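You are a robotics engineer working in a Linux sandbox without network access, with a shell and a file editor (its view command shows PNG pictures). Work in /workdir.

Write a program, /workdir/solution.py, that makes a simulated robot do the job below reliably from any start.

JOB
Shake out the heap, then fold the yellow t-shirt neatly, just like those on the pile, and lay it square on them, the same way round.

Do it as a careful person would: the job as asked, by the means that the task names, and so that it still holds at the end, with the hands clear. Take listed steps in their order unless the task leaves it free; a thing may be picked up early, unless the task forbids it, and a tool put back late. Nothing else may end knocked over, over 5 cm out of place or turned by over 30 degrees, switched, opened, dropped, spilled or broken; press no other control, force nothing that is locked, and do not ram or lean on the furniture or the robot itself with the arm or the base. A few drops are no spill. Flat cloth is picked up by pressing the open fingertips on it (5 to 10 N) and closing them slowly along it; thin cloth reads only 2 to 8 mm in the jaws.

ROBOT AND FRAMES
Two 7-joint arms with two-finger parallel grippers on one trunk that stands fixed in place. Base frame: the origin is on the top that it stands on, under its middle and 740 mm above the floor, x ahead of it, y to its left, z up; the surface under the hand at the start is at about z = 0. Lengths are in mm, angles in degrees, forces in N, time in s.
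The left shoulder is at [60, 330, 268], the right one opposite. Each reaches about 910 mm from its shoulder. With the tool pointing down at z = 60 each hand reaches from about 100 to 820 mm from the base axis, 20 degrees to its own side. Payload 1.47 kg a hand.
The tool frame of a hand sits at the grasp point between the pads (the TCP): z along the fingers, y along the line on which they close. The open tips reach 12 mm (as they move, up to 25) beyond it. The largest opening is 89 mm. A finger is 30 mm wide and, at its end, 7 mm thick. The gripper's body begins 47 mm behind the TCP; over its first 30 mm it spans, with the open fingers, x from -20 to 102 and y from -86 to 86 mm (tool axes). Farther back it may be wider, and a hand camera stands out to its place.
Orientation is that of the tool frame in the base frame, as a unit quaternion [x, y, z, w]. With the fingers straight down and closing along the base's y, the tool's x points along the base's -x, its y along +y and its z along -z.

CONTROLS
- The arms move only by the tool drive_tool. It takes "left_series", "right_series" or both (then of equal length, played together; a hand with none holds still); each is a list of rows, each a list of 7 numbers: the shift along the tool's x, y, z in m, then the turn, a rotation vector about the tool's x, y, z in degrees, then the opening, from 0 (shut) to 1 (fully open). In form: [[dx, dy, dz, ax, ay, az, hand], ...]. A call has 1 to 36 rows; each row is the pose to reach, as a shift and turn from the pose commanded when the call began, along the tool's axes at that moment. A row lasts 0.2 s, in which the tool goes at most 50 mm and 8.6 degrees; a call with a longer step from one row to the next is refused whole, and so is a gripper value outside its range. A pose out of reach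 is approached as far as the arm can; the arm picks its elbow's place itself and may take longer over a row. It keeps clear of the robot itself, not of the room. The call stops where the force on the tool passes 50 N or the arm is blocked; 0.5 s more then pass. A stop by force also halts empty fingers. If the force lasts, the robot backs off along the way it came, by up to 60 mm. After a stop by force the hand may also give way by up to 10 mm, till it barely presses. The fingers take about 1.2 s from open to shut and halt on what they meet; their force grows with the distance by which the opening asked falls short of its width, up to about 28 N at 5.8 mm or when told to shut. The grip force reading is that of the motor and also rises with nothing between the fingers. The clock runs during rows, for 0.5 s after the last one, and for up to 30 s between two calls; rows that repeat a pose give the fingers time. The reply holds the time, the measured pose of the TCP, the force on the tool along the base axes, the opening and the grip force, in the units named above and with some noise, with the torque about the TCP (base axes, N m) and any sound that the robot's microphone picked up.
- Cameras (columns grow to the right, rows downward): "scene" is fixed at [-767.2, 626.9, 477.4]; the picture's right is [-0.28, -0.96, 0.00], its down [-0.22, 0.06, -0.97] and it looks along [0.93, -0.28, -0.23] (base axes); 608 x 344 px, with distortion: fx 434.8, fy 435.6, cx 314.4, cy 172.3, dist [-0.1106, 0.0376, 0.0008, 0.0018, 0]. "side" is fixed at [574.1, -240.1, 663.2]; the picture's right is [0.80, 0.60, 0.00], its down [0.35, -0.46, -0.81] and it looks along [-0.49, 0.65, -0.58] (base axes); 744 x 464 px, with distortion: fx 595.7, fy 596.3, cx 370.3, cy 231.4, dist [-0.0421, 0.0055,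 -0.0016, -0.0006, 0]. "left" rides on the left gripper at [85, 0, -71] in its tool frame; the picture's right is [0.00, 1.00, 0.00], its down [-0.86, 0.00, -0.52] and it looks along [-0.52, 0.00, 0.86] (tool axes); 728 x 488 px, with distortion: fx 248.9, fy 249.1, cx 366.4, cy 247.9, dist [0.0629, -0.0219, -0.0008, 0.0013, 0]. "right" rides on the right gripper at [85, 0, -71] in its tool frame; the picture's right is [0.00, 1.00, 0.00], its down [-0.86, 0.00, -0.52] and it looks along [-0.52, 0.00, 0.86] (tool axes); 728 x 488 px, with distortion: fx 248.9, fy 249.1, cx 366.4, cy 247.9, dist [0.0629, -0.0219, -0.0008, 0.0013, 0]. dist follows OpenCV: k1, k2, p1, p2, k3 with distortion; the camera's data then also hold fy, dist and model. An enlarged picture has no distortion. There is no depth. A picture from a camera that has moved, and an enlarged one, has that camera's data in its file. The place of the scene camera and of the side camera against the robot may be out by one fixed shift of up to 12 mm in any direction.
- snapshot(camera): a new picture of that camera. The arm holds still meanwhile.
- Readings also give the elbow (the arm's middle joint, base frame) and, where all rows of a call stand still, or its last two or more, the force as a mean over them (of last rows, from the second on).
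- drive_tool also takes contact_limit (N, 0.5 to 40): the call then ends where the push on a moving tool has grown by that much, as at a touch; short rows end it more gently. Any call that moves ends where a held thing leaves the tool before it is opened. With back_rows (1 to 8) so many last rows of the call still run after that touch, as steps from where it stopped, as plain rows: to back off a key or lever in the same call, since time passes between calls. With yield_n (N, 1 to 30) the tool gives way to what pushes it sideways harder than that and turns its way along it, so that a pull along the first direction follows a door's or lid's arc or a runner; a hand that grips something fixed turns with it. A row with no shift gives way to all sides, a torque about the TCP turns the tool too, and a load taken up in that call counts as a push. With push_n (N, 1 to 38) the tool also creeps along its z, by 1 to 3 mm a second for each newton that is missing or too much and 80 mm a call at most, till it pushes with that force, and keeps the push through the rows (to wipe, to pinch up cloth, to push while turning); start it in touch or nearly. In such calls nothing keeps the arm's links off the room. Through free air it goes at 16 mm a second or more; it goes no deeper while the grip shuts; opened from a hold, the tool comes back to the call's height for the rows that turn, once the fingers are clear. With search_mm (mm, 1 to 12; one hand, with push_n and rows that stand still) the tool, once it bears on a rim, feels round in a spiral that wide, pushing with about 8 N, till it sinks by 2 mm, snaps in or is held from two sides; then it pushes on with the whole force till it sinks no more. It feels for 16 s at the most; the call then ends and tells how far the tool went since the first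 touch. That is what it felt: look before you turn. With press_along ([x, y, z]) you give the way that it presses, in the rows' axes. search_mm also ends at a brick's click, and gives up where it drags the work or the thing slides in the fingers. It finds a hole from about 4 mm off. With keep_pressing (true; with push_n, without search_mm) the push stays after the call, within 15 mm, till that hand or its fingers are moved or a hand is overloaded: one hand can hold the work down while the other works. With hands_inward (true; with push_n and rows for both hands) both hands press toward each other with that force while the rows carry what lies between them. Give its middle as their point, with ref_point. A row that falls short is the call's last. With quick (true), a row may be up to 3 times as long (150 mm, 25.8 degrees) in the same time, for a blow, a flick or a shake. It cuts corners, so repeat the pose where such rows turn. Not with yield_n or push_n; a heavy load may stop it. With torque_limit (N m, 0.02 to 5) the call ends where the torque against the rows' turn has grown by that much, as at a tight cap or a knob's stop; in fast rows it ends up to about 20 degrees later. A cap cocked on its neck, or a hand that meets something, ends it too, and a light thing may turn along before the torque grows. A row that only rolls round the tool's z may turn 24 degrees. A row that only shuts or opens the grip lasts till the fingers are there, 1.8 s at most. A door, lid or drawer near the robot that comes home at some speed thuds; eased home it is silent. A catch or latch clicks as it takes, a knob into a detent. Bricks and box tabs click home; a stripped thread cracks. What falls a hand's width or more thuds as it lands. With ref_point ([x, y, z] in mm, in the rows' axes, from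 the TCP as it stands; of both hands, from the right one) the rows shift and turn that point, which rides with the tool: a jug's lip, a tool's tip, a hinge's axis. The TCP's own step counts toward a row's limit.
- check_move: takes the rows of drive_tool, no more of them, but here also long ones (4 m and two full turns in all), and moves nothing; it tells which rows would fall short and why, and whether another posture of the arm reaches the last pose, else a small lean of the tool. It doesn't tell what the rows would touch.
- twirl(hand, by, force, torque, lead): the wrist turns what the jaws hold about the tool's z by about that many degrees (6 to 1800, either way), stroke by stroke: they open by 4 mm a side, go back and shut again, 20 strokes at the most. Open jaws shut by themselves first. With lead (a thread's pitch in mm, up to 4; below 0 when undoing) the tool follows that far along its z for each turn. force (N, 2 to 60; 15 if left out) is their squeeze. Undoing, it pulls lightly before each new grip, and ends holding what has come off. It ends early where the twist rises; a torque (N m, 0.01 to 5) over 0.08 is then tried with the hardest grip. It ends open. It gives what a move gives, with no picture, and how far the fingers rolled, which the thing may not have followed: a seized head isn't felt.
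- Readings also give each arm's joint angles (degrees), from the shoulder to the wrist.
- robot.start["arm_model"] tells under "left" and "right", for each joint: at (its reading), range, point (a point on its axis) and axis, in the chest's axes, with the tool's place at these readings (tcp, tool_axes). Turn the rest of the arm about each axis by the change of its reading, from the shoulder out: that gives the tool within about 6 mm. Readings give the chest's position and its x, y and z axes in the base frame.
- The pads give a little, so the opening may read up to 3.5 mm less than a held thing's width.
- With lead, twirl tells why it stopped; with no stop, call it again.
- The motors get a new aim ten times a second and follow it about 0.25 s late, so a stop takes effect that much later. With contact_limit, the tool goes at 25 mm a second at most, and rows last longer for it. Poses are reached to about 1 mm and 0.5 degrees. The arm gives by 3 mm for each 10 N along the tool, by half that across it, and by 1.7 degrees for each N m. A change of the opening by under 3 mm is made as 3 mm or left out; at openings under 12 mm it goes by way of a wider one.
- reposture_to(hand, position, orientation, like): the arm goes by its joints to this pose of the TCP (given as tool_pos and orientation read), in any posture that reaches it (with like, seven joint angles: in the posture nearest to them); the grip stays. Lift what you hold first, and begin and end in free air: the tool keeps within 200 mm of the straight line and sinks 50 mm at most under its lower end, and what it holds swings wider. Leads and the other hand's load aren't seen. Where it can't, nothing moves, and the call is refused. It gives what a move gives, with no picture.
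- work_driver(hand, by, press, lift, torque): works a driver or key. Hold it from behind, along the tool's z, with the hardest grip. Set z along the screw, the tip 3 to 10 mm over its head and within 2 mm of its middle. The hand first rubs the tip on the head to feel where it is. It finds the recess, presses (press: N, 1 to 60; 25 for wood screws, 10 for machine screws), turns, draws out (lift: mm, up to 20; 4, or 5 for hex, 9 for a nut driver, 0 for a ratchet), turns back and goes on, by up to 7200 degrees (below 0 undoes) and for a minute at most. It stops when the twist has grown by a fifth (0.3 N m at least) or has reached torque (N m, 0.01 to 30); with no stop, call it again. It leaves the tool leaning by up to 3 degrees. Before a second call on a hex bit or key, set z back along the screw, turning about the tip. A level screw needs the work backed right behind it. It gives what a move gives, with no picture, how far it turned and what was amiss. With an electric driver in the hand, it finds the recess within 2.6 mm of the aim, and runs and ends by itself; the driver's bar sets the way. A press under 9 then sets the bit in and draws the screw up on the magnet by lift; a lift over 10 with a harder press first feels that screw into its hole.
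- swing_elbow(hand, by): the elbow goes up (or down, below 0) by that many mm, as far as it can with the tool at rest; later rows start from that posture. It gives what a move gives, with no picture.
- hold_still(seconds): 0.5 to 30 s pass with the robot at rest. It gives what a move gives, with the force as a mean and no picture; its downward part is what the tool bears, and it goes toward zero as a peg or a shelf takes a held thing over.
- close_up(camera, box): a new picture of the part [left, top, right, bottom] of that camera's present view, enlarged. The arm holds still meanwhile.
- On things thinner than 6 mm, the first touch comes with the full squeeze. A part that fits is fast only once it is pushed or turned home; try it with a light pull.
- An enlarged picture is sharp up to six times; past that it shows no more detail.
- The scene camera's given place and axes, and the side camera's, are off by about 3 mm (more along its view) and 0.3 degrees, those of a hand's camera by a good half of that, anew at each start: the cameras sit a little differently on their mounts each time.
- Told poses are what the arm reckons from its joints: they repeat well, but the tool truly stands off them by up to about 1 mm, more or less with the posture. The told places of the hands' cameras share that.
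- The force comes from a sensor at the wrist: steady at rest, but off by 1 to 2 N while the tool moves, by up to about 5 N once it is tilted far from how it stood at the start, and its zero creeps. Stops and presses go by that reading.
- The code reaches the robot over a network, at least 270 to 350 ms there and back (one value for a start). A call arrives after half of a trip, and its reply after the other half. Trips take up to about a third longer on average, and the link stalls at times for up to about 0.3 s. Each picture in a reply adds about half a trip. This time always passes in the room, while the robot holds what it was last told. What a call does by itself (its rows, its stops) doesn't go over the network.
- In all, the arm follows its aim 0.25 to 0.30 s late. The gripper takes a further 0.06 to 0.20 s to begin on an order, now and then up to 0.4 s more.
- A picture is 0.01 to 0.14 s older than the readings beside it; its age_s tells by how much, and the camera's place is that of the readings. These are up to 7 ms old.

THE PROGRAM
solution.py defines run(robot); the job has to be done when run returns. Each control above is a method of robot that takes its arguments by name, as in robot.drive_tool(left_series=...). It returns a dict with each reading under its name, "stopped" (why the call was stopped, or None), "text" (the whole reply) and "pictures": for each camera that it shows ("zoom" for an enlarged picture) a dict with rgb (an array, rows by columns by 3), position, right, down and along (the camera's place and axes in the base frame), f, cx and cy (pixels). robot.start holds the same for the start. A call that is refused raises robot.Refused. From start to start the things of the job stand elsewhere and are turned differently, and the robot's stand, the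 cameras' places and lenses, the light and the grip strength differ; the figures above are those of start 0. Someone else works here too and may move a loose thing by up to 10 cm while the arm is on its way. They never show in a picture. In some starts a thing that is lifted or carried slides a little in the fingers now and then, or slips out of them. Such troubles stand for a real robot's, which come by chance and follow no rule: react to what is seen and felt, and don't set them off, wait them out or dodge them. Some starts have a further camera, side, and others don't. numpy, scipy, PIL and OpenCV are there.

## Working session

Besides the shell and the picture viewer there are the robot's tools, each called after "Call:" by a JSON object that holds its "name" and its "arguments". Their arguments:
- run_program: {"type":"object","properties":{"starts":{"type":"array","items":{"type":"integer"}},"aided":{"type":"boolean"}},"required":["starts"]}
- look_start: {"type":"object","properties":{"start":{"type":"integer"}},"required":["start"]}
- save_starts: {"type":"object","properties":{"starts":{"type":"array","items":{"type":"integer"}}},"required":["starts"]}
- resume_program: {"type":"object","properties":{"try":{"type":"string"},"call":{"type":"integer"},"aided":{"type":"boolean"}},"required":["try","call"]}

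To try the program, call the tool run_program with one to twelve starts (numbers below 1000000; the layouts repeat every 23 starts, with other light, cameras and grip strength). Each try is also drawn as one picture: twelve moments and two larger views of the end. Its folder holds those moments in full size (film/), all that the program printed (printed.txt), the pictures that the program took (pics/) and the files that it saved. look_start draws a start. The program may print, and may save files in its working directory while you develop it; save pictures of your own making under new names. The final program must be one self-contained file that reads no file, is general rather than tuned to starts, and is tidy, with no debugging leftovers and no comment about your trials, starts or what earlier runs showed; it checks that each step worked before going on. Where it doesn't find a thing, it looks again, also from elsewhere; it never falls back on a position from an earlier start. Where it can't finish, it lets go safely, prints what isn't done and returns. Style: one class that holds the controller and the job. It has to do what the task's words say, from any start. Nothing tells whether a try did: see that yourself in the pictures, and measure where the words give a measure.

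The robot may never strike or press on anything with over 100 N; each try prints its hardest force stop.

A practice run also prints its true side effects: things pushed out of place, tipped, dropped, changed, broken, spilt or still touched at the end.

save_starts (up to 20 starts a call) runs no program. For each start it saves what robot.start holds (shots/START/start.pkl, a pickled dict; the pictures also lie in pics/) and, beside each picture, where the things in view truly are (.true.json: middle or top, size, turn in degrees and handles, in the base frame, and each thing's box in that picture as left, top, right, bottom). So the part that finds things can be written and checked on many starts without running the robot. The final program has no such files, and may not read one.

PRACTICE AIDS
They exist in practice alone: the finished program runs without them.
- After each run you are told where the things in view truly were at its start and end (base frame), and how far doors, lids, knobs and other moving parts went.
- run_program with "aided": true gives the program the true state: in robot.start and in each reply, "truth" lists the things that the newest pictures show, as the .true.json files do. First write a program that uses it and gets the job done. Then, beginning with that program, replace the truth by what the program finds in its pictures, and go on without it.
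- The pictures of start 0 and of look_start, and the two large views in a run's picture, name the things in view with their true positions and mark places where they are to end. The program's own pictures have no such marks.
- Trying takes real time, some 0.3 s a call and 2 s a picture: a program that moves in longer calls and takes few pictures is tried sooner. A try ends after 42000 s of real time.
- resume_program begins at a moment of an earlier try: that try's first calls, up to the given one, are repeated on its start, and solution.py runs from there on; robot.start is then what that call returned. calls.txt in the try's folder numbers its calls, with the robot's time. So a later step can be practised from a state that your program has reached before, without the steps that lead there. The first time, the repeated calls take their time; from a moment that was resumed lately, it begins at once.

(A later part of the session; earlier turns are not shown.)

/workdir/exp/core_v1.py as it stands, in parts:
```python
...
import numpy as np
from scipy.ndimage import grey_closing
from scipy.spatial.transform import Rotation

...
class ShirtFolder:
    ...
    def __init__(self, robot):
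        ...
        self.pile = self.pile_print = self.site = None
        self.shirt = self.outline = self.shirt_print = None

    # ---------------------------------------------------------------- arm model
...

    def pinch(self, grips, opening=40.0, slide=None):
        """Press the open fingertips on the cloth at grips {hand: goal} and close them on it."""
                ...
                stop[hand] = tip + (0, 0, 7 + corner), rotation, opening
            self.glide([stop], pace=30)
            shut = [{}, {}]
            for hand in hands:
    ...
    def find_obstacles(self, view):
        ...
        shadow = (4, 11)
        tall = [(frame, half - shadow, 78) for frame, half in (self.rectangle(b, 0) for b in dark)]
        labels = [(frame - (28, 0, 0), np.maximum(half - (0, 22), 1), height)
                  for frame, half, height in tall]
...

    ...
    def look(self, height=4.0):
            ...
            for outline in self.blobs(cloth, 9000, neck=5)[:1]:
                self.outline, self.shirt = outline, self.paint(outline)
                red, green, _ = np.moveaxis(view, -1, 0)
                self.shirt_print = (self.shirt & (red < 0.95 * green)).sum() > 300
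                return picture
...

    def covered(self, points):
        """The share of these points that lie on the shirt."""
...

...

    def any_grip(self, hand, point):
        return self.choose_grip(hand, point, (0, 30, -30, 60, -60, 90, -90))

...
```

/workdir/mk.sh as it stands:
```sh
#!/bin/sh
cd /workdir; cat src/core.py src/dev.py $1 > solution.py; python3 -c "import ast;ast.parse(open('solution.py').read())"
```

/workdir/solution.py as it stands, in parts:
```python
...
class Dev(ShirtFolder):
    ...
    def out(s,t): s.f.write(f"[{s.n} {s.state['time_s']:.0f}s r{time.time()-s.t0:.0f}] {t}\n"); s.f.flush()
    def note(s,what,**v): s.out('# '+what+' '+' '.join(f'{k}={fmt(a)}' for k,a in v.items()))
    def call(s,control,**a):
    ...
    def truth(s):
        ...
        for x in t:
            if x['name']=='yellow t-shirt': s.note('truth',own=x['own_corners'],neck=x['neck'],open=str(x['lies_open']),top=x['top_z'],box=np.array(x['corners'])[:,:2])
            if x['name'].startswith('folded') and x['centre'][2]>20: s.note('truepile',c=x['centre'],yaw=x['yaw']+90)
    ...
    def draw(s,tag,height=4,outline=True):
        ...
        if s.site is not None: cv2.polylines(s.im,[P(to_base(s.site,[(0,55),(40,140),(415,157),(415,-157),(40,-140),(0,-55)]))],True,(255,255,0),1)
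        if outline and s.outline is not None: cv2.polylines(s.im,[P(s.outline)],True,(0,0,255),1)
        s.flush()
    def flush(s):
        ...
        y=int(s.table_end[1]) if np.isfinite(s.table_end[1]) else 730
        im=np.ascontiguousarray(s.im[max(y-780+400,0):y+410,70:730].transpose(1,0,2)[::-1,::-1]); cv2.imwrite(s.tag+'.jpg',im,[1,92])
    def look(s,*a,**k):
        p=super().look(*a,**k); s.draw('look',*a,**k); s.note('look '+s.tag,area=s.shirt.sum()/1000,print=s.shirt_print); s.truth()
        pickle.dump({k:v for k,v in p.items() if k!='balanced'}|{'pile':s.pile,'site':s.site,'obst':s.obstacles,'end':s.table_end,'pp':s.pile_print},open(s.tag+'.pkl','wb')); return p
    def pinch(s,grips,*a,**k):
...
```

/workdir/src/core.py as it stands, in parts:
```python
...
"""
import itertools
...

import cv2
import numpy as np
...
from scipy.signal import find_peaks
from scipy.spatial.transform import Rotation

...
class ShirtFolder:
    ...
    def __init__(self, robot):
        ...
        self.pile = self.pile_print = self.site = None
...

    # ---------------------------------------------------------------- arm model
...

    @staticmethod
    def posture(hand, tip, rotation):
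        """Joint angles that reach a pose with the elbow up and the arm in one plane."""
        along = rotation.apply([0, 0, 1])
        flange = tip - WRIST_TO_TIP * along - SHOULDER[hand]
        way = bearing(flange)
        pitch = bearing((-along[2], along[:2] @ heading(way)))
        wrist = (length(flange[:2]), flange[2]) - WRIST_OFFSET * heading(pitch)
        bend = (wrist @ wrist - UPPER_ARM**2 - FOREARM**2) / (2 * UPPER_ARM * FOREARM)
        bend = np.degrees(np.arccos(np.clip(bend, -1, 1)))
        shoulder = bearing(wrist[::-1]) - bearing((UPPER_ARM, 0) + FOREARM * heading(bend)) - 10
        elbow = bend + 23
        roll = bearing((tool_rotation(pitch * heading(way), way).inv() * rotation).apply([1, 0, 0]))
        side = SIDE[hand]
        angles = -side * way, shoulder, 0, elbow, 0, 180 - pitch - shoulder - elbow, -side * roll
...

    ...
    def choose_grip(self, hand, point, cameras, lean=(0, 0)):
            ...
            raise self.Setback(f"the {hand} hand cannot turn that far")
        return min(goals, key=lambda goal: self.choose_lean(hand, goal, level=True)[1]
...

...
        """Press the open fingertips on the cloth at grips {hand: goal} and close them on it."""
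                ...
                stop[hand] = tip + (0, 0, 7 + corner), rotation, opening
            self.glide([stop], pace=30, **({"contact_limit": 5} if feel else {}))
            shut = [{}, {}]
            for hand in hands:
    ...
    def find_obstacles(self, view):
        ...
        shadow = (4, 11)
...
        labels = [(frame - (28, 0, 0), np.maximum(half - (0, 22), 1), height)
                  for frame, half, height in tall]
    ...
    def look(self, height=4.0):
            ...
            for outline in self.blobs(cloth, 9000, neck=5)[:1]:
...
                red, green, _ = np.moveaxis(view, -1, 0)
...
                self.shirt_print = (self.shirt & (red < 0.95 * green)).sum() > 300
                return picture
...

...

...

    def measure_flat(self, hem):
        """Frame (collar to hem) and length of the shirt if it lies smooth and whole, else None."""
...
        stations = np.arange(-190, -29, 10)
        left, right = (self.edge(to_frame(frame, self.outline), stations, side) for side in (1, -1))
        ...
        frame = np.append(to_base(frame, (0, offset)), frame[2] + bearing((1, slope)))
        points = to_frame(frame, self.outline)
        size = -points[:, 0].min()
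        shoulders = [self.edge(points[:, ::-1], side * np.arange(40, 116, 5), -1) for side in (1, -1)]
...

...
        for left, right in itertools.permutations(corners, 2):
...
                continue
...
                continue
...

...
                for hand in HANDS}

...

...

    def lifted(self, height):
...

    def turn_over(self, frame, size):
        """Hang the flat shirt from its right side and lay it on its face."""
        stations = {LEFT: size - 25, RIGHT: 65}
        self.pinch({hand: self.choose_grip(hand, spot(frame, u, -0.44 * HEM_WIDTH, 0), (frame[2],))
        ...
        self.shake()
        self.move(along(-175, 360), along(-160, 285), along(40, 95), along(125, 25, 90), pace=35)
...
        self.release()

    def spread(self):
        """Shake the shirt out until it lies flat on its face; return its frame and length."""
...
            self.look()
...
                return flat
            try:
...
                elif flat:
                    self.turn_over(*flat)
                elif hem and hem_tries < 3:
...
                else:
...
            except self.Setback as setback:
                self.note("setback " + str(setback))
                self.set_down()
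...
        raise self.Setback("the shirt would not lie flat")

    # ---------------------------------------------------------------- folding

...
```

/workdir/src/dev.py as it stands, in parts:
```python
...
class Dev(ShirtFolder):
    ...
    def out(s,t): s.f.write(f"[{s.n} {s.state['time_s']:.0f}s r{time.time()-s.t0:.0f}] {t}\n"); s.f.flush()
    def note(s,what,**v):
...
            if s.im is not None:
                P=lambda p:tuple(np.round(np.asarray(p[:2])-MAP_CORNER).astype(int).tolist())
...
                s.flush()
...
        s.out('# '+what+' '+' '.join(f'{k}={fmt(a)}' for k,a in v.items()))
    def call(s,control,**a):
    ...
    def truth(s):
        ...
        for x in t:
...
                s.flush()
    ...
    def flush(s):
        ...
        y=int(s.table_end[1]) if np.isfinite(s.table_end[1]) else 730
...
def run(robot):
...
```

View /workdir/viz/a.jpg

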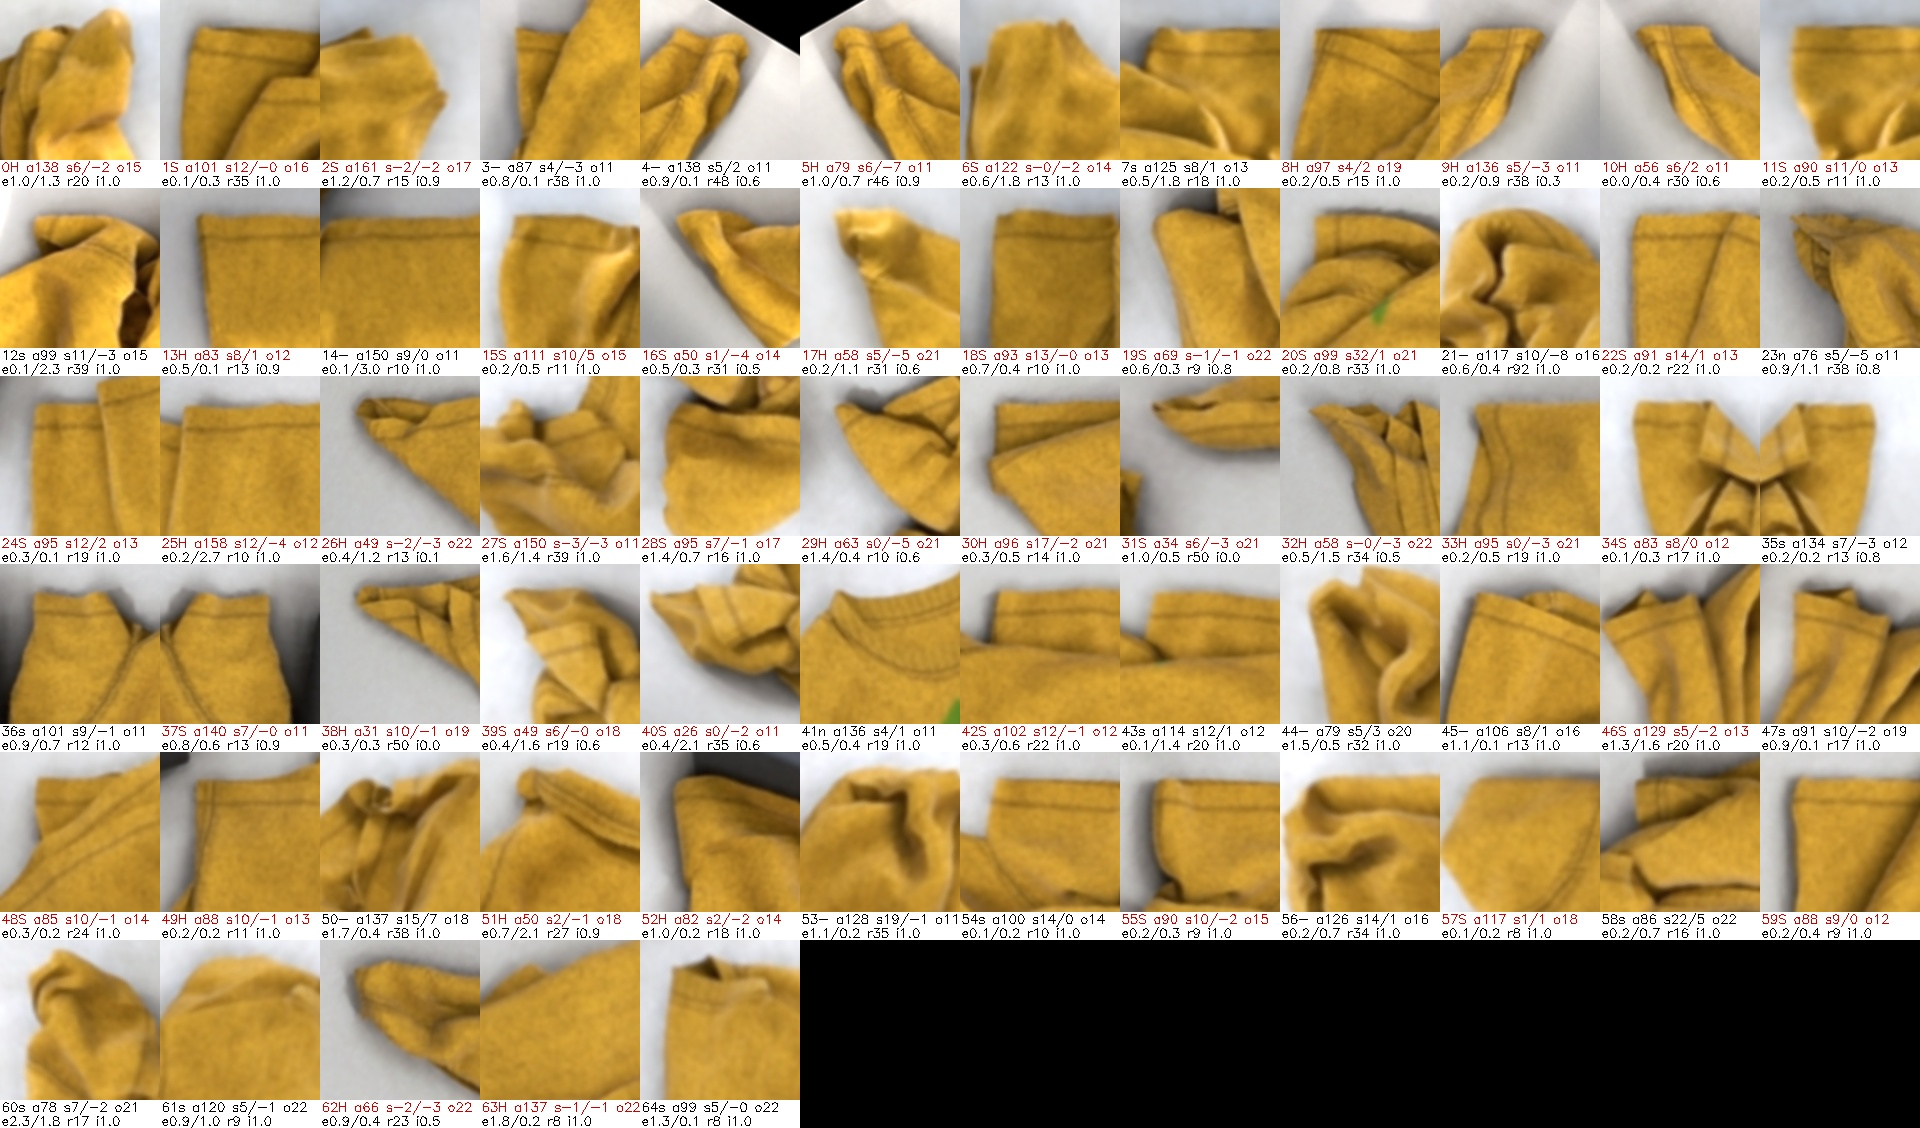

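```bash
cd /workdir; cp src/core.py exp/core_v1.py; python3 - <<'E'
import re
s=open('src/core.py').read()
def sub(a,b,cnt=1):
    global s
    assert s.count(a)>=1,a
    s=s.replace(a,b) if cnt==0 else s.replace(a,b,cnt)
def cut(start,end,new):
    global s
    i=s.index(start); j=s.index(end,i); s=s[:i]+new+s[j:]
sub("import itertools\n","import itertools\nfrom types import SimpleNamespace\n")
sub("from scipy.ndimage import grey_closing\n","from scipy.ndimage import gaussian_filter1d, grey_closing, map_coordinates\nfrom scipy.signal import find_peaks\n")
sub("        self.shirt = self.outline = self.shirt_print = None\n","        self.shirt = self.outline = self.shade = self.shirt_print = None\n        self.last_held = []\n")
sub("""        tall = [(frame, half - shadow, 78) for frame, half in (self.rectangle(b, 0) for b in dark)]
""","""        boxes = [self.rectangle(blob, 0) for blob in dark]
        tall = [(frame, half - shadow, 78) for frame, half in boxes if half.min() > 42]
""")
sub("""                self.outline, self.shirt = outline, self.paint(outline)
                red, green, _ = np.moveaxis(view, -1, 0)
""","""                self.outline, self.shirt = self.trace(outline), self.paint(outline)
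                red, green, _ = np.moveaxis(view, -1, 0)
                self.shade = np.log(red + green + 0.01)
""")
sub("""    @staticmethod
    def paint(""","""    @staticmethod
    def trace(outline):
        \"\"\"An outline smoothed, anticlockwise and in steps of 1 mm.\"\"\"
        points = gaussian_filter1d(outline[::-1].astype(float), 1.5, axis=0, mode="wrap")
        way = np.cumsum(length(points - np.roll(points, 1, axis=0)))
        return np.column_stack([np.interp(np.arange(way[-1]), way, values, period=way[-1])
                                for values in points.T])

    @staticmethod
    def sample(image, points):
        return map_coordinates(image, np.moveaxis(points - MAP_CORNER, -1, 0)[::-1], order=1)

    @staticmethod
    def paint(""")
cut("    def covered(self","    def measure_flat(",'''    def find_stitching(self):
        """For each point of the outline, how dark a thin line runs a hem's depth inside it."""
        along = np.roll(self.outline, -10, axis=0) - np.roll(self.outline, 10, axis=0)
        along /= length(along)[:, None]
        axes = np.stack([along, along[:, ::-1] * (-1, 1)], axis=1)
        steps, depths = np.meshgrid(np.arange(-12, 13, 2), np.arange(7, 25))
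        darkness = []
        for slant in np.linspace(-0.16, 0.16, 5):
            patch = np.einsum("dsi,nij->ndsj", np.dstack([steps, depths + slant * steps]), axes)
            shade = self.sample(self.shade, self.outline[:, None, None] + patch)
            outer, line, inner = shade[:, :-8], shade[:, 4:-4], shade[:, 8:]
            darkness.append(np.quantile((outer + inner) / 2 - line, 0.25, axis=2)
                            - np.abs((outer - inner).mean(axis=2)) / 2)
        return np.max(darkness, axis=(0, 2))

    def find_corners(self, stitching):
        """The outline's tips, each with its chance of being a bare corner of hem or sleeve."""
        count = len(self.outline)
        ahead, behind = (np.roll(self.outline, step, axis=0) - self.outline for step in (-22, 22))
        turn = np.degrees(np.angle(-(ahead @ (1, 1j)) / (behind @ (1, 1j))))
        peaks = find_peaks(np.tile(turn, 3), height=42, distance=25)[0] - count
        detail = cv2.GaussianBlur(self.shade, (0, 0), 1) - cv2.GaussianBlur(self.shade, (0, 0), 2.5)
        corners = []
        for index in peaks[(peaks >= 0) & (peaks < count)]:
            point = self.outline[index]
            edges = [(index + way * np.arange(6, 36)) % count for way in (1, -1)]
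            hemmed, plain = sorted(edges, key=lambda edge: -stitching[edge[10:20]].max())
            ways = np.array([self.outline[edge[-1]] - point for edge in (hemmed, plain)])
            ways /= length(ways)[:, None]
            bent = sum(np.sqrt(np.linalg.eigvalsh(np.cov(self.outline[edge].T))[0] + 1e-9)
                       for edge in edges)
            field = np.array(list(itertools.product(range(8, 44, 2), range(20, 48, 2))))
            rough = self.sample(detail, point + field @ ways).std()
            chance = (np.interp(stitching[hemmed[10:20]].max(), (0.02, 0.07, 0.17, 0.25), (0, 1, 1, 0.3))
                      * np.interp(np.degrees(np.arccos(ways[0] @ ways[1])), (45, 78, 108, 150), (0, 1, 1, 0))
                      * np.interp(bent, (0.8, 3), (1, 0.2)) * np.interp(rough, (0.015, 0.04), (1, 0.3)))
            corners.append(SimpleNamespace(index=index, point=point, chance=chance, held=False,
                                           grip=np.append(point + 27 * heading(bearing(ways.sum(axis=0))), 0)))
        for point, chance in self.last_held:
            near = [corner for corner in corners if length(corner.grip[:2] - point) < 60]
            for corner in near:
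                corner.held = True
            if near:
                corner = max(near, key=lambda corner: corner.chance + turn[corner.index] / 180)
                corner.chance = max(corner.chance, chance)
        return corners

    def hem_share(self, stitching, *corners):
        """The share of a whole hem that shows along the outline between two corners."""
        count = len(self.outline)
        first, steps = min(((a.index, (b.index - a.index) % count)
                            for a, b in itertools.permutations(corners)), key=lambda run: run[1])
        span = length(corners[0].point - corners[1].point)
        if not 0.55 < span / HEM_WIDTH < 1.1 or steps > 1.3 * span:
            return 0.0
        return (stitching[(first + np.arange(steps)) % count] > 0.04).sum() * span / steps / HEM_WIDTH

''')
cut("    def any_grip(self","    def turn_over(",'''    def choose_pair(self, stitching, corners):
        """The two corners {hand: corner} best to hang the shirt from, and whether they are the hem's."""
        held = [corner for corner in corners if corner.held]
        if len(self.last_held) == 1 and held:
            lowest = max(corners, key=lambda corner: length(corner.point - held[0].point))
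            if length(lowest.point - held[0].point) > SHIRT_LENGTH:
                lowest.chance = max(lowest.chance, 0.35)
        best = 0.0, None, False
        for left, right in itertools.permutations(corners, 2):
            ridge = left.point - right.point
            share = self.hem_share(stitching, left, right)
            hem = share > 0.42
            worse, better = sorted((left.chance, right.chance))
            if length(ridge) < 160 or abs(wrap(bearing(ridge) - 75)) > 100:
                continue
            if not hem and (worse < 0.3 or left.held and right.held):
                continue
            pair = {LEFT: left, RIGHT: right}
            effort = max(self.choose_lean(hand, goal, level=True)[1]
                         for hand, goal in self.ridge_grips(pair).items())
            score = worse + better / 3 + 2 * share - (length(ridge) > 400) / 4 - (effort / 90)**2
            if score > best[0]:
                best = score, pair, hem
        return best[1:]

    def ridge_grips(self, pair):
        way = 75 + wrap(bearing(pair[LEFT].point - pair[RIGHT].point) - 75)
        return {hand: self.choose_grip(hand, pair[hand].grip, way + np.array([0, -45, 45, -90, 90]))
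                for hand in HANDS}

    def pinch_pair(self, pair):
        """Pinch two corners; return the cameras' headings for when the ridge lies across the site."""
        grips = self.ridge_grips(pair)
        self.pinch(grips, opening=36)
        turn = wrap(self.site[2] + 90 - bearing(pair[LEFT].point - pair[RIGHT].point))
        return {hand: grips[hand][2] + turn for hand in HANDS}

    def pinch_one(self, point, **options):
        self.pinch({LEFT: self.choose_grip(LEFT, point, (0, 30, -30, 60, -60, 90, -90))}, **options)

    def lifted(self, height):
        return {hand: (np.append(self.tip(hand)[:2], height),) for hand in sorted(self.held)}

    def shake_heap(self):
        """Lift the heap by its middle, shake it and draw it out."""
        depth = cv2.distanceTransform(self.shirt.astype(np.uint8), cv2.DIST_L2, 5)
        self.pinch_one(np.append(self.pixels(depth == depth.max())[0], 0), opening=50, feel=True)
        self.move(self.lifted(300), {LEFT: (spot(self.site, 390, 25, 500), (0, 0), 0)})
        self.shake()
        self.move({LEFT: (spot(self.site, 400, 25, 400),)}, {LEFT: (spot(self.site, 10, -60, 30),)})
        self.last_held = [(self.tip(LEFT)[:2], 0.0)]
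        self.release()

    def shake_by_corner(self, corner):
        """Hang the shirt from one corner, shake it and draw it out at full length."""
        self.pinch_one(corner.grip)
        self.move(self.lifted(200), {LEFT: (spot(self.site, -10, -150, 560), (0, 0), 0)})
        self.shake()
        self.move({LEFT: (spot(self.site, -30, -160, 510),)}, {LEFT: (spot(self.site, 90, -50, 410),)},
                  {LEFT: (spot(self.site, 415, 55, 20),)})
        self.last_held = [(self.tip(LEFT)[:2], max(0.85 * corner.chance, 0.32))]
        self.release({LEFT: heading(self.site[2])})

    def shake_by_pair(self, pair):
        """Hang the shirt from two corners, shake it and lay it down toward the robot."""
        cameras = self.pinch_pair(pair)
        span = min(length(self.tip(LEFT) - self.tip(RIGHT)), 400)

        def across(u, z, shift=0):
            return {hand: (spot(self.site, u, shift + SIDE[hand] * span / 2, z), (0, 0), cameras[hand])
                    for hand in HANDS}

        self.move(self.lifted(200), across(320, 460))
        span = self.stretch(440)
        self.shake()
        shift = min(165 - span / 2, 0)
        self.move(across(410, 450), across(405, 410), across(280, 285, shift / 3),
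                  across(10, 25, shift), pace=40)
        trust = 0.85 if span > 230 else 0.3
        self.last_held = [(self.tip(hand)[:2], trust * pair[hand].chance) for hand in HANDS]
        self.release({hand: -heading(self.site[2]) for hand in HANDS})

    def shake_by_hem(self, pair):
        """Hang the shirt from the hem's corners, shake it and lay it flat on the site, collar first."""
        cameras = self.pinch_pair(pair)
        span = length(pair[LEFT].grip - pair[RIGHT].grip) - 4

        def across(u, z, lean=0):
            return {hand: (spot(self.site, u, SIDE[hand] * span / 2, z),
                           lean * heading(self.site[2]), cameras[hand]) for hand in HANDS}

        self.move(self.lifted(70), across(170, 310), across(70, 480, -10))
        if span < HEM_WIDTH - 56:
            span = self.stretch(HEM_WIDTH - 42)
        self.shake()
        self.move(across(-15, 425, -20), across(20, 370, -15), across(350, 62), pace=35)
        self.move(across(393, 10, 10), pace=20)
        self.last_held = [(self.tip(hand)[:2], 0.7 * max(pair[hand].chance, 0.5)) for hand in HANDS]
        self.release({hand: heading(self.site[2]) for hand in HANDS})

''')
sub("        points = to_frame(frame, self.outline)\n        stations = {LEFT: size - 25","        stations = {LEFT: size - 25")
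sub("""        self.move(along(-175, 360), along(-160, 285), along(40, 95), along(125, 25, 90), pace=35)
""","""        self.move(along(-175, 360), along(-160, 285), along(40, 95), along(125, 25, 90), pace=35)
        self.last_held = [(self.tip(LEFT)[:2], 0.9)]
""")
cut("    def spread(self","    # ---------------------------------------------------------------- folding",'''    def spread(self):
        """Shake the shirt out until it lies flat on its face; return its frame and length."""
        hem_tries, heaped = 0, True
        for _ in range(40):
            self.look()
            stitching = self.find_stitching()
            corners = self.find_corners(stitching)
            pair, hem = self.choose_pair(stitching, corners)
            self.note("corners", corners=corners, pair=pair, hem=hem, stitching=stitching)
            flat = self.measure_flat(pair) if hem and hem_tries else None
            if flat and not self.shirt_print:
                return flat
            try:
                if heaped or not corners:
                    self.shake_heap()
                elif flat:
                    self.turn_over(*flat)
                elif hem and hem_tries < 3:
                    self.shake_by_hem(pair)
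                elif pair and not hem:
                    self.shake_by_pair(pair)
                else:
                    start = self.last_held[0][0]
                    self.shake_by_corner(max(corners, key=lambda corner: corner.chance - corner.held
                                             + length(corner.point - start) / 1000))
                hem_tries = hem_tries + 1 if hem and not (flat or heaped) and hem_tries < 3 else 0
                heaped = False
            except self.Setback as setback:
                self.note("setback " + str(setback))
                self.set_down()
                hem_tries, heaped = 0, True
        raise self.Setback("the shirt would not lie flat")

''')
sub("""    def measure_flat(self, hem):
        \"\"\"Frame (collar to hem) and length of the shirt if it lies smooth and whole, else None.\"\"\"
        frame = np.append((hem[LEFT] + hem[RIGHT]) / 2, bearing(hem[LEFT] - hem[RIGHT]) - 90)
""","""    def measure_flat(self, hem):
        \"\"\"Frame (collar to hem) and length of the shirt if it lies smooth and whole, else None.\"\"\"
        ends = hem[LEFT].point, hem[RIGHT].point
        frame = np.append(np.mean(ends, axis=0), bearing(ends[0] - ends[1]) - 90)
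""")
sub("def pinch(self, grips, opening=40.0, slide=None):","def pinch(self, grips, opening=40.0, slide=None, feel=False):")
sub("            self.glide([stop], pace=30)\n","            self.glide([stop], pace=30, **({\"contact_limit\": 5} if feel else {}))\n")
sub("""        return min(goals, key=lambda goal: self.choose_lean(hand, goal, level=True)[1]
                   + abs(goal[2] - cameras[0]) / 15)""","""        return min(goals, key=lambda goal: self.choose_lean(hand, goal, level=True)[1]
                   + abs(goal[2] - cameras[0]) / 8)""")
open('src/core.py','w').write(s)
s=open('src/dev.py').read()
sub("    def note(s,what,**v): s.out(","""    def note(s,what,**v):
        if what=='corners':
            if s.im is not None:
                P=lambda p:tuple(np.round(np.asarray(p[:2])-MAP_CORNER).astype(int).tolist())
                for q in s.outline[v['stitching']>0.04]: cv2.circle(s.im,P(q),2,(255,0,255),-1)
                for c in v['corners']: cv2.circle(s.im,P(c.point),int(2+16*c.chance),(0,0,0) if c.held else (255,255,255),2)
                s.flush()
            return s.out('# corners '+' '.join(f"{fmt(c.point)}{c.chance:.2f}{'*'*c.held}" for c in v['corners'] if c.chance>.1)+f" hem={v['hem']}")
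        s.out(""")
sub("        if outline and s.outline is not None: cv2.polylines(s.im,[P(s.outline)],True,(0,0,255),1)\n","")
sub("if x['name']=='yellow t-shirt': s.note(","""if x['name']=='yellow t-shirt' and s.im is not None:
                for c,col in zip(x['own_corners']+[x['neck']],[(0,0,255)]*2+[(255,0,0)]*2+[(0,160,0)]): cv2.drawMarker(s.im,tuple(np.round(np.array(c[:2])-MAP_CORNER).astype(int).tolist()),col,1,10,2)
                s.flush()
            if x['name']=='yellow t-shirt': s.note(""")
sub(",box=np.array(x['corners'])[:,:2])",")")
sub("'pp':s.pile_print}","'pp':s.pile_print,'held':s.last_held}")
sub("s.im[max(y-780+400,0):y+410,70:730]","s.im[max(y-780+400,0):y+350,100:730]")
open('src/dev.py','w').write(s)
E
cat > tools/pol.py <<'E'
import sys,time; sys.path.insert(0,'/workdir/tools')
from corners import *
ims=[]
for path in sys.argv[1:]:
    f=fromlook(path); f.last_held=pickle.load(open(path,'rb')).get('held',[]); t=time.time()
    st=f.find_stitching(); C=f.find_corners(st); pair,hem=f.choose_pair(st,C)
    def ex(im,P):
        for q in f.outline[st>0.04]: cv2.circle(im,P(q),2,(255,0,255),-1)
        for c in C: cv2.circle(im,P(c.point),int(2+16*c.chance),(0,0,0) if c.held else (255,255,255),2)
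        if pair: cv2.arrowedLine(im,P(pair[RIGHT].grip),P(pair[LEFT].grip),(0,255,0) if hem else (255,255,0),2,tipLength=0.08)
    ims.append(draw(f,path,ex))
print(time.time()-t)
grid(ims,8,scale=0.56)
E
python3 tools/pol.py runs/027_start2/v{03,06,08,09,10,13}_look.pkl runs/027_start10/v{03,05,06,09,10,12,13}_look.pkl runs/027_start3/v{03,05,06,09,10}_look.pkl runs/027_start12/v{03,05,08,10,12,13}_look.pkl
```

```text
0.18138837814331055
```

View /workdir/viz/a.jpg

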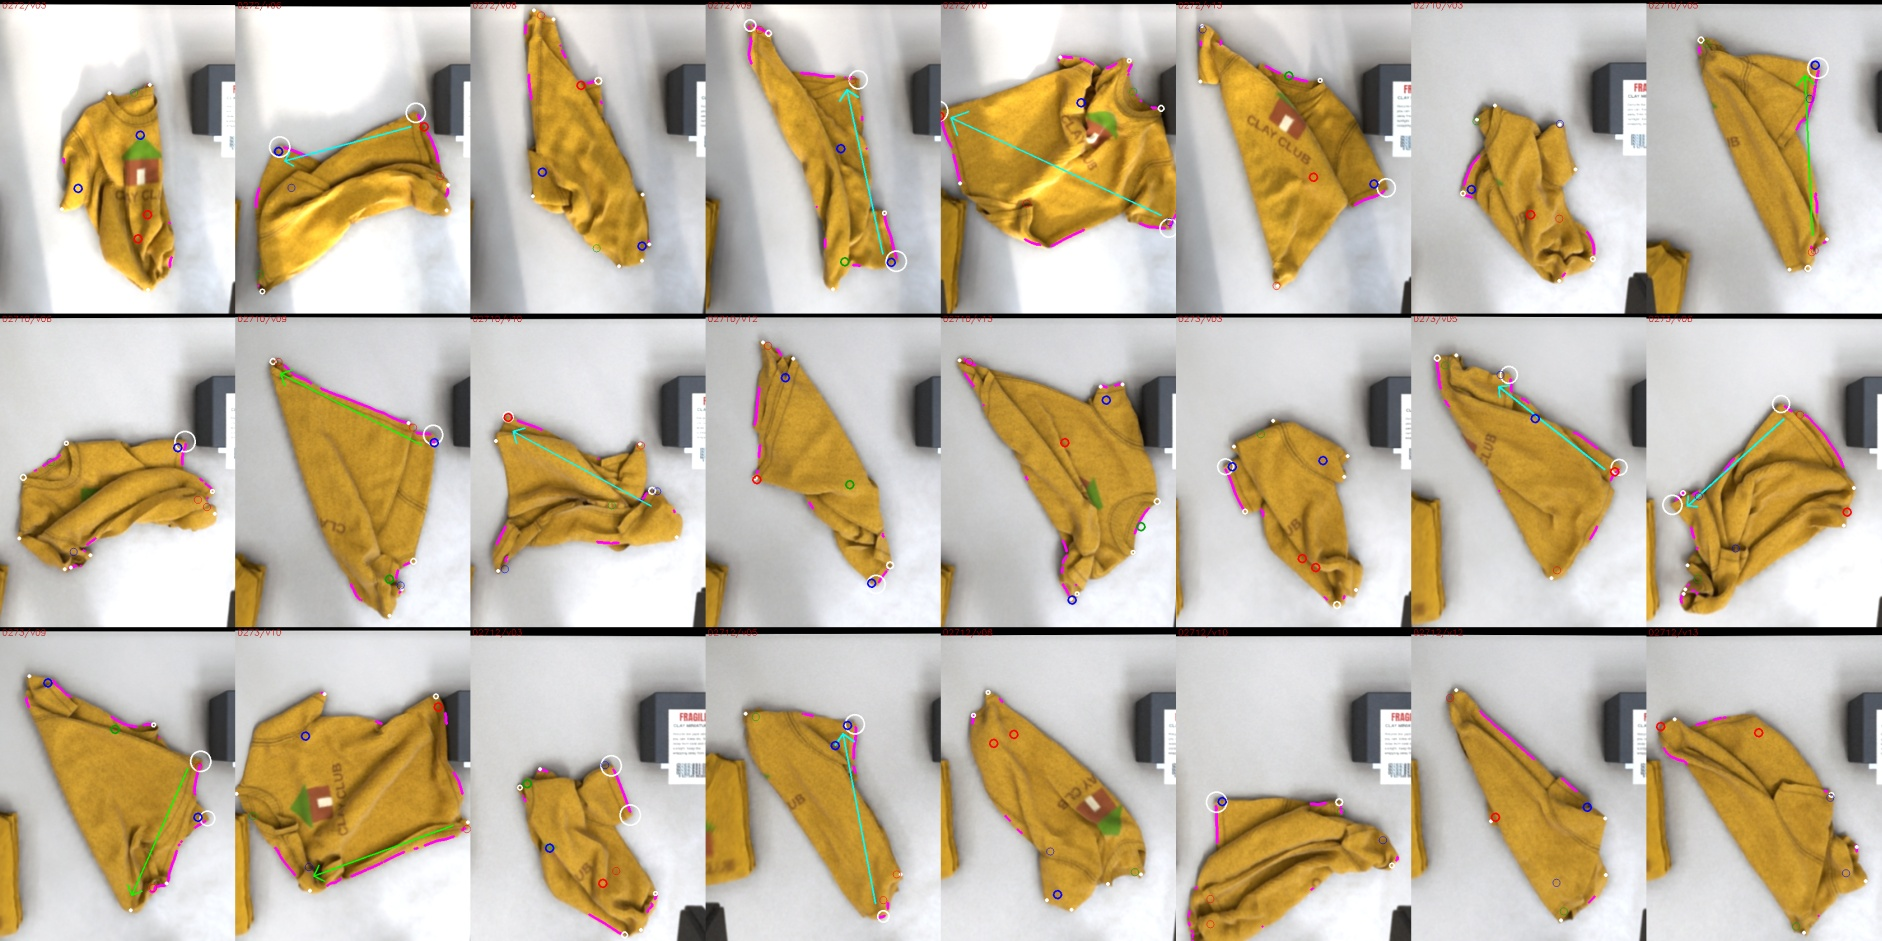

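```bash
cd /workdir; cat > src/t1.py <<'E'
def script(d):
    d.survey(); look=d.look
    def counted(*a,**kw):
        p=look(*a,**kw)
        if time.time()-d.t0>3000 and not getattr(d,'folding',0): raise SystemError('enough')
        return p
    d.look=counted
    fl=d.spread(); d.folding=1; d.fold(*fl); fr,half,mark=d.measure_package(); d.stack(fr,half); d.photograph_pile(d.pile[0]); d.draw('end',50,False); d.truth()
E
sed -i "s/print(traceback.format_exc()\[-300:\])/print(traceback.format_exc().strip().split('\\\\n')[-1][-80:])/" src/dev.py; tail -4 src/dev.py; ./mk.sh src/t1.py
python3 - <<'E'
import re
s=open('/workdir/tools/fake.py').read()
i=s.index("    acts=["); j=s.index("     ('right'")
s=s[:i]+"""    from types import SimpleNamespace as NS
    def pair(a,b):
        a,b=to_base(f.site,a),to_base(f.site,b); d=(a-b)/length(a-b)
        return {LEFT:NS(point=a,grip=np.append(a-20*d,0),chance=1),RIGHT:NS(point=b,grip=np.append(b+20*d,0),chance=1)}
    acts=[('heap',[(90,90),(-90,90),(-90,-90),(90,-90)],c,f.shake_heap),('tip',FLAT,None,lambda:f.shake_by_corner(pair((380,20),(0,0))[LEFT])),('diag',FLAT,None,lambda:f.shake_by_pair(pair((440,55),(-20,-60)))),
     ('slv',FLAT,None,lambda:f.shake_by_pair(pair((10,170),(300,-20)))),('hemL',FLAT,None,lambda:f.shake_by_hem(pair((320,160),(10,160)))),('hemR',FLAT,None,lambda:f.shake_by_hem(pair((320,-160),(10,-160)))),('hemN',FLAT,None,lambda:f.shake_by_hem(pair((0,157),(0,-157)))),('hem',FLAT,None,lambda:f.shake_by_hem(pair((415,157),(415,-157)))),('turn',FLAT,None,lambda:f.turn_over(f.site,415)),
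"""+s[j:]
open('/workdir/tools/fake.py','w').write(s)
E
python3 tools/fake.py 6,12 heap,tip,diag,slv,hemL,hemR,hemN,hem
```

```text
    d=Dev(robot)
    try: script(d)
    except Exception: d.out(traceback.format_exc()); print(traceback.format_exc().strip().split('\n')[-1][-80:])
    d.out('end')
6 site [220,275,10] pile [338,601,0]
 heap  22s cpu0.4 apart 371 room   3 own  60 reach 150-618 lean 15 j6  30 j7  32 p  5/ 0 | room   3 own 192 reach 371-371 lean  0 j6  83 j7   6 p  0/ 0 
 tip   23s cpu0.5 apart 320 room   3 own 227 reach 396-595 lean 25 j6   8 j7  54 p  0/ 0 | room   3 own 192 reach 371-371 lean  0 j6  83 j7   6 p  0/ 0 
 diag  24s cpu1.0 apart  17 room   3 own  10 reach 157-623 lean 14 j6  41 j7 121 p  0/ 0 | room   3 own 192 reach 315-628 lean 40 j6  30 j7  63 p  0/ 0 
 slv   24s cpu0.9 apart 108 room   3 own  22 reach 147-623 lean 14 j6  36 j7 130 p 10/ 4 | room   3 own 192 reach 315-628 lean 40 j6  30 j7 148 p 22/ 2 
 hemL  25s cpu1.0 apart   7 room   3 own 159 reach 366-528 lean 20 j6  22 j7  85 p  0/ 0 | room   2 own 192 reach 371-628 lean 30 j6  31 j7 102 p 21/ 7 
 hemR  25s cpu1.0 apart  23 room   3 own 168 reach 370-528 lean 25 j6  18 j7  71 p 25/ 1 | room   3 own 192 reach 371-628 lean 26 j6  31 j7  57 p  0/ 0 
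 hemN  24s cpu1.0 apart  86 room   3 own  12 reach 143-528 lean 25 j6  22 j7  84 p 25/ 1 | room   3 own 192 reach 371-628 lean 26 j6  34 j7  57 p  0/ 0 
 hem   24s cpu1.0 apart 118 room   3 own 159 reach 373-528 lean 20 j6  22 j7  84 p  0/ 0 | room   3 own 192 reach 371-628 lean 30 j6  33 j7 148 p 30/ 0 
12 site [180,20,18] pile [371,363,8]
 heap  21s cpu0.4 apart 168 room   3 own 153 reach 214-624 lean 10 j6  22 j7  68 p  0/ 0 | room   3 own 192 reach 371-371 lean  0 j6  83 j7   6 p  0/ 0 
 tip   22s cpu0.5 apart  91 room   3 own 290 reach 404-628 lean 16 j6  33 j7  72 p  0/ 0 | room   3 own 192 reach 371-371 lean  0 j6  83 j7   6 p  0/ 0 
 diag  24s cpu1.0 apart 143 room  -4 own  15 reach 147-582 lean 25 j6  36 j7 175 p  0/ 0 | room   3 own  59 reach 153-628 lean 21 j6  23 j7  87 p  0/ 0 
 slv   24s cpu0.9 apart  97 room  -4 own  29 reach 147-582 lean 25 j6  39 j7 148 p 16/ 1 | room   3 own  59 reach 153-628 lean 21 j6  29 j7 117 p  0/ 0 
 hemL  24s cpu1.0 apart  11 room   3 own 121 reach 286-512 lean 20 j6  17 j7 154 p  0/ 0 | room   3 own 192 reach 371-575 lean 20 j6  33 j7  75 p  0/ 0 
 hemR  25s cpu1.0 apart  39 room  -8 own 153 reach 319-545 lean 40 j6  -1 j7  62 p 32/ 0 | room   3 own 149 reach 211-575 lean 20 j6  22 j7  75 p  0/ 0 
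 hemN  23s cpu0.9 apart  75 room  -2 own  78 reach 159-512 lean 20 j6  16 j7 140 p 11/ 0 | room   3 own 136 reach 197-575 lean 20 j6  22 j7  75 p  0/ 0 
 hem   23s cpu0.9 apart  80 room   3 own 120 reach 318-512 lean 20 j6  16 j7 154 p  0/ 0 | room   3 own 192 reach 371-589 lean 20 j6  33 j7  76 p  0/ 0 
```

```bash
cd /workdir; python3 - <<'E'
s=open('src/core.py').read()
s=s.replace("return {hand: grips[hand][2] + turn for hand in HANDS}","return {hand: min(grips[hand][2] + turn, self.site[2] + 90) for hand in HANDS}")
open('src/core.py','w').write(s)
E
./mk.sh src/t1.py
```

```text
(no output)
```

Call:
{"name": "run_program", "arguments": {"starts": [0,2,3,5,6,9,10,12,14,17,19,21], "aided": true}}

```text
start 0: the program ran to its end; ended at 256 s after 104 calls; force stops 0; side effects: none; picture: runs/029_start0/film.png
truly, at the start (base frame, mm): yellow t-shirt middle [343.0, 320.0, 28.0], its own corners (two of the hem, then the upper outer ends) [[292.0, 362.0, 2.0], [283.0, 270.0, 2.0], [300.0, 233.0, 1.0], [336.0, 413.0, 1.0]], the middle of its top edge [426.0, 260.0, 2.0], 21% lying open; address label middle [495.0, 90.0, 75.0], turned -90.0 degrees; folded yellow t-shirt middle [235.0, 574.0, 31.0], turned -82.0 degrees; label feeder middle [521.0, 90.0, 38.0], turned -90.0 degrees; brown carton left top flap middle [382.0, -75.0, 8.0], turned to 0.0 degrees (shut 90.0, open 0.0); folded yellow t-shirt middle [241.0, 579.0, 10.0], turned -82.0 degrees; brown carton left wall middle [295.0, -75.0, 8.0], turned to 2.0 degrees (shut 90.0, open 0.0); brown carton front top flap middle [386.0, -105.0, 2.0], turned to 0.0 degrees (shut 90.0, open 0.0); brown carton middle [295.0, -105.0, 2.0], turned -90.0 degrees; brown carton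 left bottom flap middle [208.0, -75.0, 8.0], turned to 0.0 degrees (shut 90.0, open 0.0); brown carton front bottom flap middle [204.0, -105.0, 2.0], turned to 0.0 degrees (shut 90.0, open 0.0)
truly, at the end (base frame, mm): yellow t-shirt middle [413.0, 288.0, 17.0], its own corners (two of the hem, then the upper outer ends) [[466.0, 242.0, 2.0], [643.0, 413.0, 11.0], [334.0, 258.0, 20.0], [287.0, 153.0, 2.0]], the middle of its top edge [251.0, 306.0, 19.0], 38% lying open; brown carton back top flap middle [386.0, -265.0, 11.0], turned to 0.0 degrees (shut 90.0, open 0.0); brown carton back wall middle [295.0, -265.0, 11.0], turned to 178.0 degrees (shut 90.0, open 0.0); brown carton back bottom flap middle [204.0, -265.0, 11.0], turned to 0.0 degrees (shut 90.0, open 0.0); brown carton right bottom flap middle [207.0, -295.0, 5.0], turned to -0.0 degrees (shut 90.0, open 0.0); brown carton front top flap middle [386.0, -105.0, 2.0], turned to -0.0 degrees (shut 90.0, open 0.0); brown carton middle [295.0, -105.0, 2.0], turned -90.0 degrees; brown carton left top flap middle [382.0, -75.0, 8.0], turned to 0.0 degrees (shut 90.0, open 0.0); brown carton left wall middle [295.0, -75.0, 8.0], turned to 2.0 degrees (shut 90.0, open 0.0); brown carton front bottom flap middle [204.0, -105.0, 2.0], turned to -0.0 degrees (shut 90.0, open 0.0); address label middle [495.0, 90.0, 75.0], turned -90.0 degrees; brown carton left bottom flap middle [208.0, -75.0, 8.0], turned to 0.0 degrees (shut 90.0, open 0.0); label feeder middle [521.0, 90.0, 38.0], turned -90.0 degrees
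truly, parts that move: brown carton left top flap turns from 90 (shut) to 0 (open) degrees: 0 at the start, 0 to 0 on the way, 0 at the end; brown carton left wall turns from 90 (shut) to 0 (open) degrees: 2 at the start, 2 to 2 on the way, 2 at the end; brown carton front top flap turns from 90 (shut) to 0 (open) degrees: 0 at the start, 0 to 0 on the way, -0 at the end; brown carton left bottom flap turns from 90 (shut) to 0 (open) degrees: 0 at the start, 0 to 0 on the way, 0 at the end; brown carton front bottom flap turns from 90 (shut) to 0 (open) degrees: 0 at the start, 0 to 0 on the way, -0 at the end; brown carton back top flap turns from 90 (shut) to 0 (open) degrees: 0 at the start, 0 to 0 on the way, 0 at the end; brown carton back wall turns from 90 (shut) to 0 (open) degrees: 178 at the start, 178 to 178 on the way, 178 at the end; brown carton back bottom flap turns from 90 (shut) to 0 (open) degrees: 0 at the start, 0 to 0 on the way, 0 at the end
SystemError: enough

start 2: the program ran to its end; ended at 302 s after 117 calls; force stops 0; side effects: none; picture: runs/029_start2/film.png
truly, at the start (base frame, mm): yellow t-shirt middle [246.0, 215.0, 28.0], its own corners (two of the hem, then the upper outer ends) [[185.0, 241.0, 2.0], [203.0, 151.0, 2.0], [230.0, 120.0, 1.0], [212.0, 302.0, 1.0]], the middle of its top edge [342.0, 182.0, 2.0], 20% lying open; address label middle [495.0, -10.0, 75.0], turned -90.0 degrees; label feeder middle [521.0, -10.0, 38.0], turned -90.0 degrees; folded yellow t-shirt middle [266.0, 489.0, 31.0], turned -93.0 degrees; folded yellow t-shirt middle [270.0, 486.0, 10.0], turned -93.0 degrees; brown carton left top flap middle [382.0, -175.0, 8.0], turned to 0.0 degrees (shut 90.0, open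 0.0); brown carton left wall middle [295.0, -175.0, 8.0], turned to 2.0 degrees (shut 90.0, open 0.0); brown carton front top flap middle [386.0, -205.0, 2.0], turned to 0.0 degrees (shut 90.0, open 0.0); brown carton middle [295.0, -205.0, 2.0], turned -90.0 degrees; brown carton left bottom flap middle [207.0, -175.0, 8.0], turned to 0.0 degrees (shut 90.0, open 0.0); brown carton front bottom flap middle [204.0, -205.0, 2.0], turned to 0.0 degrees (shut 90.0, open 0.0)
truly, at the end (base frame, mm): yellow t-shirt middle [428.0, 231.0, 5.0], its own corners (two of the hem, then the upper outer ends) [[659.0, 86.0, 2.0], [633.0, 385.0, 2.0], [289.0, 388.0, 1.0], [356.0, 70.0, 1.0]], the middle of its top edge [230.0, 219.0, 2.0], 87% lying open; brown carton back top flap middle [386.0, -367.0, 11.0], turned to 0.0 degrees (shut 90.0, open 0.0); brown carton back wall middle [294.0, -368.0, 11.0], turned to 178.0 degrees (shut 90.0, open 0.0); brown carton front top flap middle [384.0, -207.0, 2.0], turned to 0.0 degrees (shut 90.0, open 0.0); brown carton left top flap middle [380.0, -177.0, 8.0], turned to 0.0 degrees (shut 90.0, open 0.0); brown carton middle [293.0, -208.0, 2.0], turned -89.0 degrees; brown carton left wall middle [293.0, -178.0, 8.0], turned to 2.0 degrees (shut 90.0, open 0.0); brown carton back bottom flap middle [203.0, -369.0, 11.0], turned to 0.0 degrees (shut 90.0, open 0.0); brown carton front bottom flap middle [202.0, -209.0, 2.0], turned to 0.0 degrees (shut 90.0, open 0.0); brown carton left bottom flap middle [205.0, -179.0, 8.0], turned to -0.0 degrees (shut 90.0, open 0.0); address label middle [495.0, -10.0, 75.0], turned -90.0 degrees; label feeder middle [521.0, -10.0, 38.0], turned -90.0 degrees
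truly, parts that move: brown carton left top flap turns from 90 (shut) to 0 (open) degrees: 0 at the start, 0 to 0 on the way, 0 at the end; brown carton left wall turns from 90 (shut) to 0 (open) degrees: 2 at the start, 2 to 2 on the way, 2 at the end; brown carton front top flap turns from 90 (shut) to 0 (open) degrees: 0 at the start, 0 to 0 on the way, 0 at the end; brown carton left bottom flap turns from 90 (shut) to 0 (open) degrees: 0 at the start, 0 to 0 on the way, -0 at the end; brown carton front bottom flap turns from 90 (shut) to 0 (open) degrees: 0 at the start, 0 to 0 on the way, 0 at the end; brown carton back top flap turns from 90 (shut) to 0 (open) degrees: 0 at the start, 0 to 0 on the way, 0 at the end; brown carton back wall turns from 90 (shut) to 0 (open) degrees: 178 at the start, 178 to 178 on the way, 178 at the end; brown carton back bottom flap turns from 90 (shut) to 0 (open) degrees: 0 at the start, 0 to 0 on the way, 0 at the end
SystemError: enough

start 3: the program ran to its end; ended at 119 s after 51 calls; force stops 0; side effects: none; picture: runs/029_start3/film.png
truly, at the start (base frame, mm): yellow t-shirt middle [260.0, 105.0, 28.0], its own corners (two of the hem, then the upper outer ends) [[195.0, 114.0, 2.0], [235.0, 31.0, 2.0], [269.0, 9.0, 1.0], [204.0, 180.0, 1.0]], the middle of its top edge [362.0, 98.0, 2.0], 20% lying open; address label middle [495.0, -110.0, 75.0], turned -90.0 degrees; label feeder middle [521.0, -110.0, 38.0], turned -90.0 degrees; folded yellow t-shirt middle [277.0, 376.0, 31.0], turned -85.0 degrees; folded yellow t-shirt middle [284.0, 379.0, 10.0], turned -85.0 degrees; brown carton left top flap middle [382.0, -275.0, 8.0], turned to 0.0 degrees (shut 90.0, open 0.0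); brown carton left wall middle [295.0, -275.0, 8.0], turned to 2.0 degrees (shut 90.0, open 0.0); brown carton front top flap middle [386.0, -305.0, 2.0], turned to 0.0 degrees (shut 90.0, open 0.0)
truly, at the end (base frame, mm): yellow t-shirt middle [291.0, -30.0, 10.0], its own corners (two of the hem, then the upper outer ends) [[408.0, -212.0, 10.0], [451.0, 60.0, 14.0], [170.0, 218.0, 9.0], [297.0, -190.0, 9.0]], the middle of its top edge [349.0, 50.0, 2.0], 52% lying open; brown carton left wall middle [295.0, -275.0, 8.0], turned to 2.0 degrees (shut 90.0, open 0.0); brown carton left bottom flap middle [208.0, -275.0, 8.0], turned to 0.0 degrees (shut 90.0, open 0.0); brown carton middle [295.0, -305.0, 2.0], turned -90.0 degrees; brown carton front bottom flap middle [204.0, -305.0, 2.0], turned to 0.0 degrees (shut 90.0, open 0.0); brown carton left top flap middle [382.0, -275.0, 8.0], turned to 0.0 degrees (shut 90.0, open 0.0); brown carton front top flap middle [386.0, -305.0, 2.0], turned to 0.0 degrees (shut 90.0, open 0.0); folded yellow t-shirt middle [277.0, 376.0, 31.0], turned -85.0 degrees; folded yellow t-shirt middle [284.0, 379.0, 10.0], turned -85.0 degrees; address label middle [495.0, -110.0, 75.0], turned -90.0 degrees; brown carton back wall middle [295.0, -465.0, 11.0], turned to 178.0 degrees (shut 90.0, open 0.0); label feeder middle [521.0, -110.0, 38.0], turned -90.0 degrees; brown carton back bottom flap middle [204.0, -465.0, 11.0], turned to 0.0 degrees (shut 90.0, open 0.0); brown carton back top flap middle [386.0, -465.0, 11.0], turned to 0.0 degrees (shut 90.0, open 0.0)
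truly, parts that move: brown carton left top flap turns from 90 (shut) to 0 (open) degrees: 0 at the start, 0 to 0 on the way, 0 at the end; brown carton left wall turns from 90 (shut) to 0 (open) degrees: 2 at the start, 2 to 2 on the way, 2 at the end; brown carton front top flap turns from 90 (shut) to 0 (open) degrees: 0 at the start, 0 to 0 on the way, 0 at the end; brown carton left bottom flap turns from 90 (shut) to 0 (open) degrees: 0 at the start, 0 to 0 on the way, 0 at the end; brown carton front bottom flap turns from 90 (shut) to 0 (open) degrees: 0 at the start, 0 to 0 on the way, 0 at the end; brown carton back top flap turns from 90 (shut) to 0 (open) degrees: 0 at the start, 0 to 0 on the way, 0 at the end; brown carton back wall turns from 90 (shut) to 0 (open) degrees: 178 at the start, 178 to 178 on the way, 178 at the end; brown carton back bottom flap turns from 90 (shut) to 0 (open) degrees: 0 at the start, 0 to 0 on the way, 0 at the end
ocked (forearm on something outside); the commanded pose is now the measured one

start 5: the program ran to its end; ended at 282 s after 114 calls; force stops 0; side effects: none; picture: runs/029_start5/film.png
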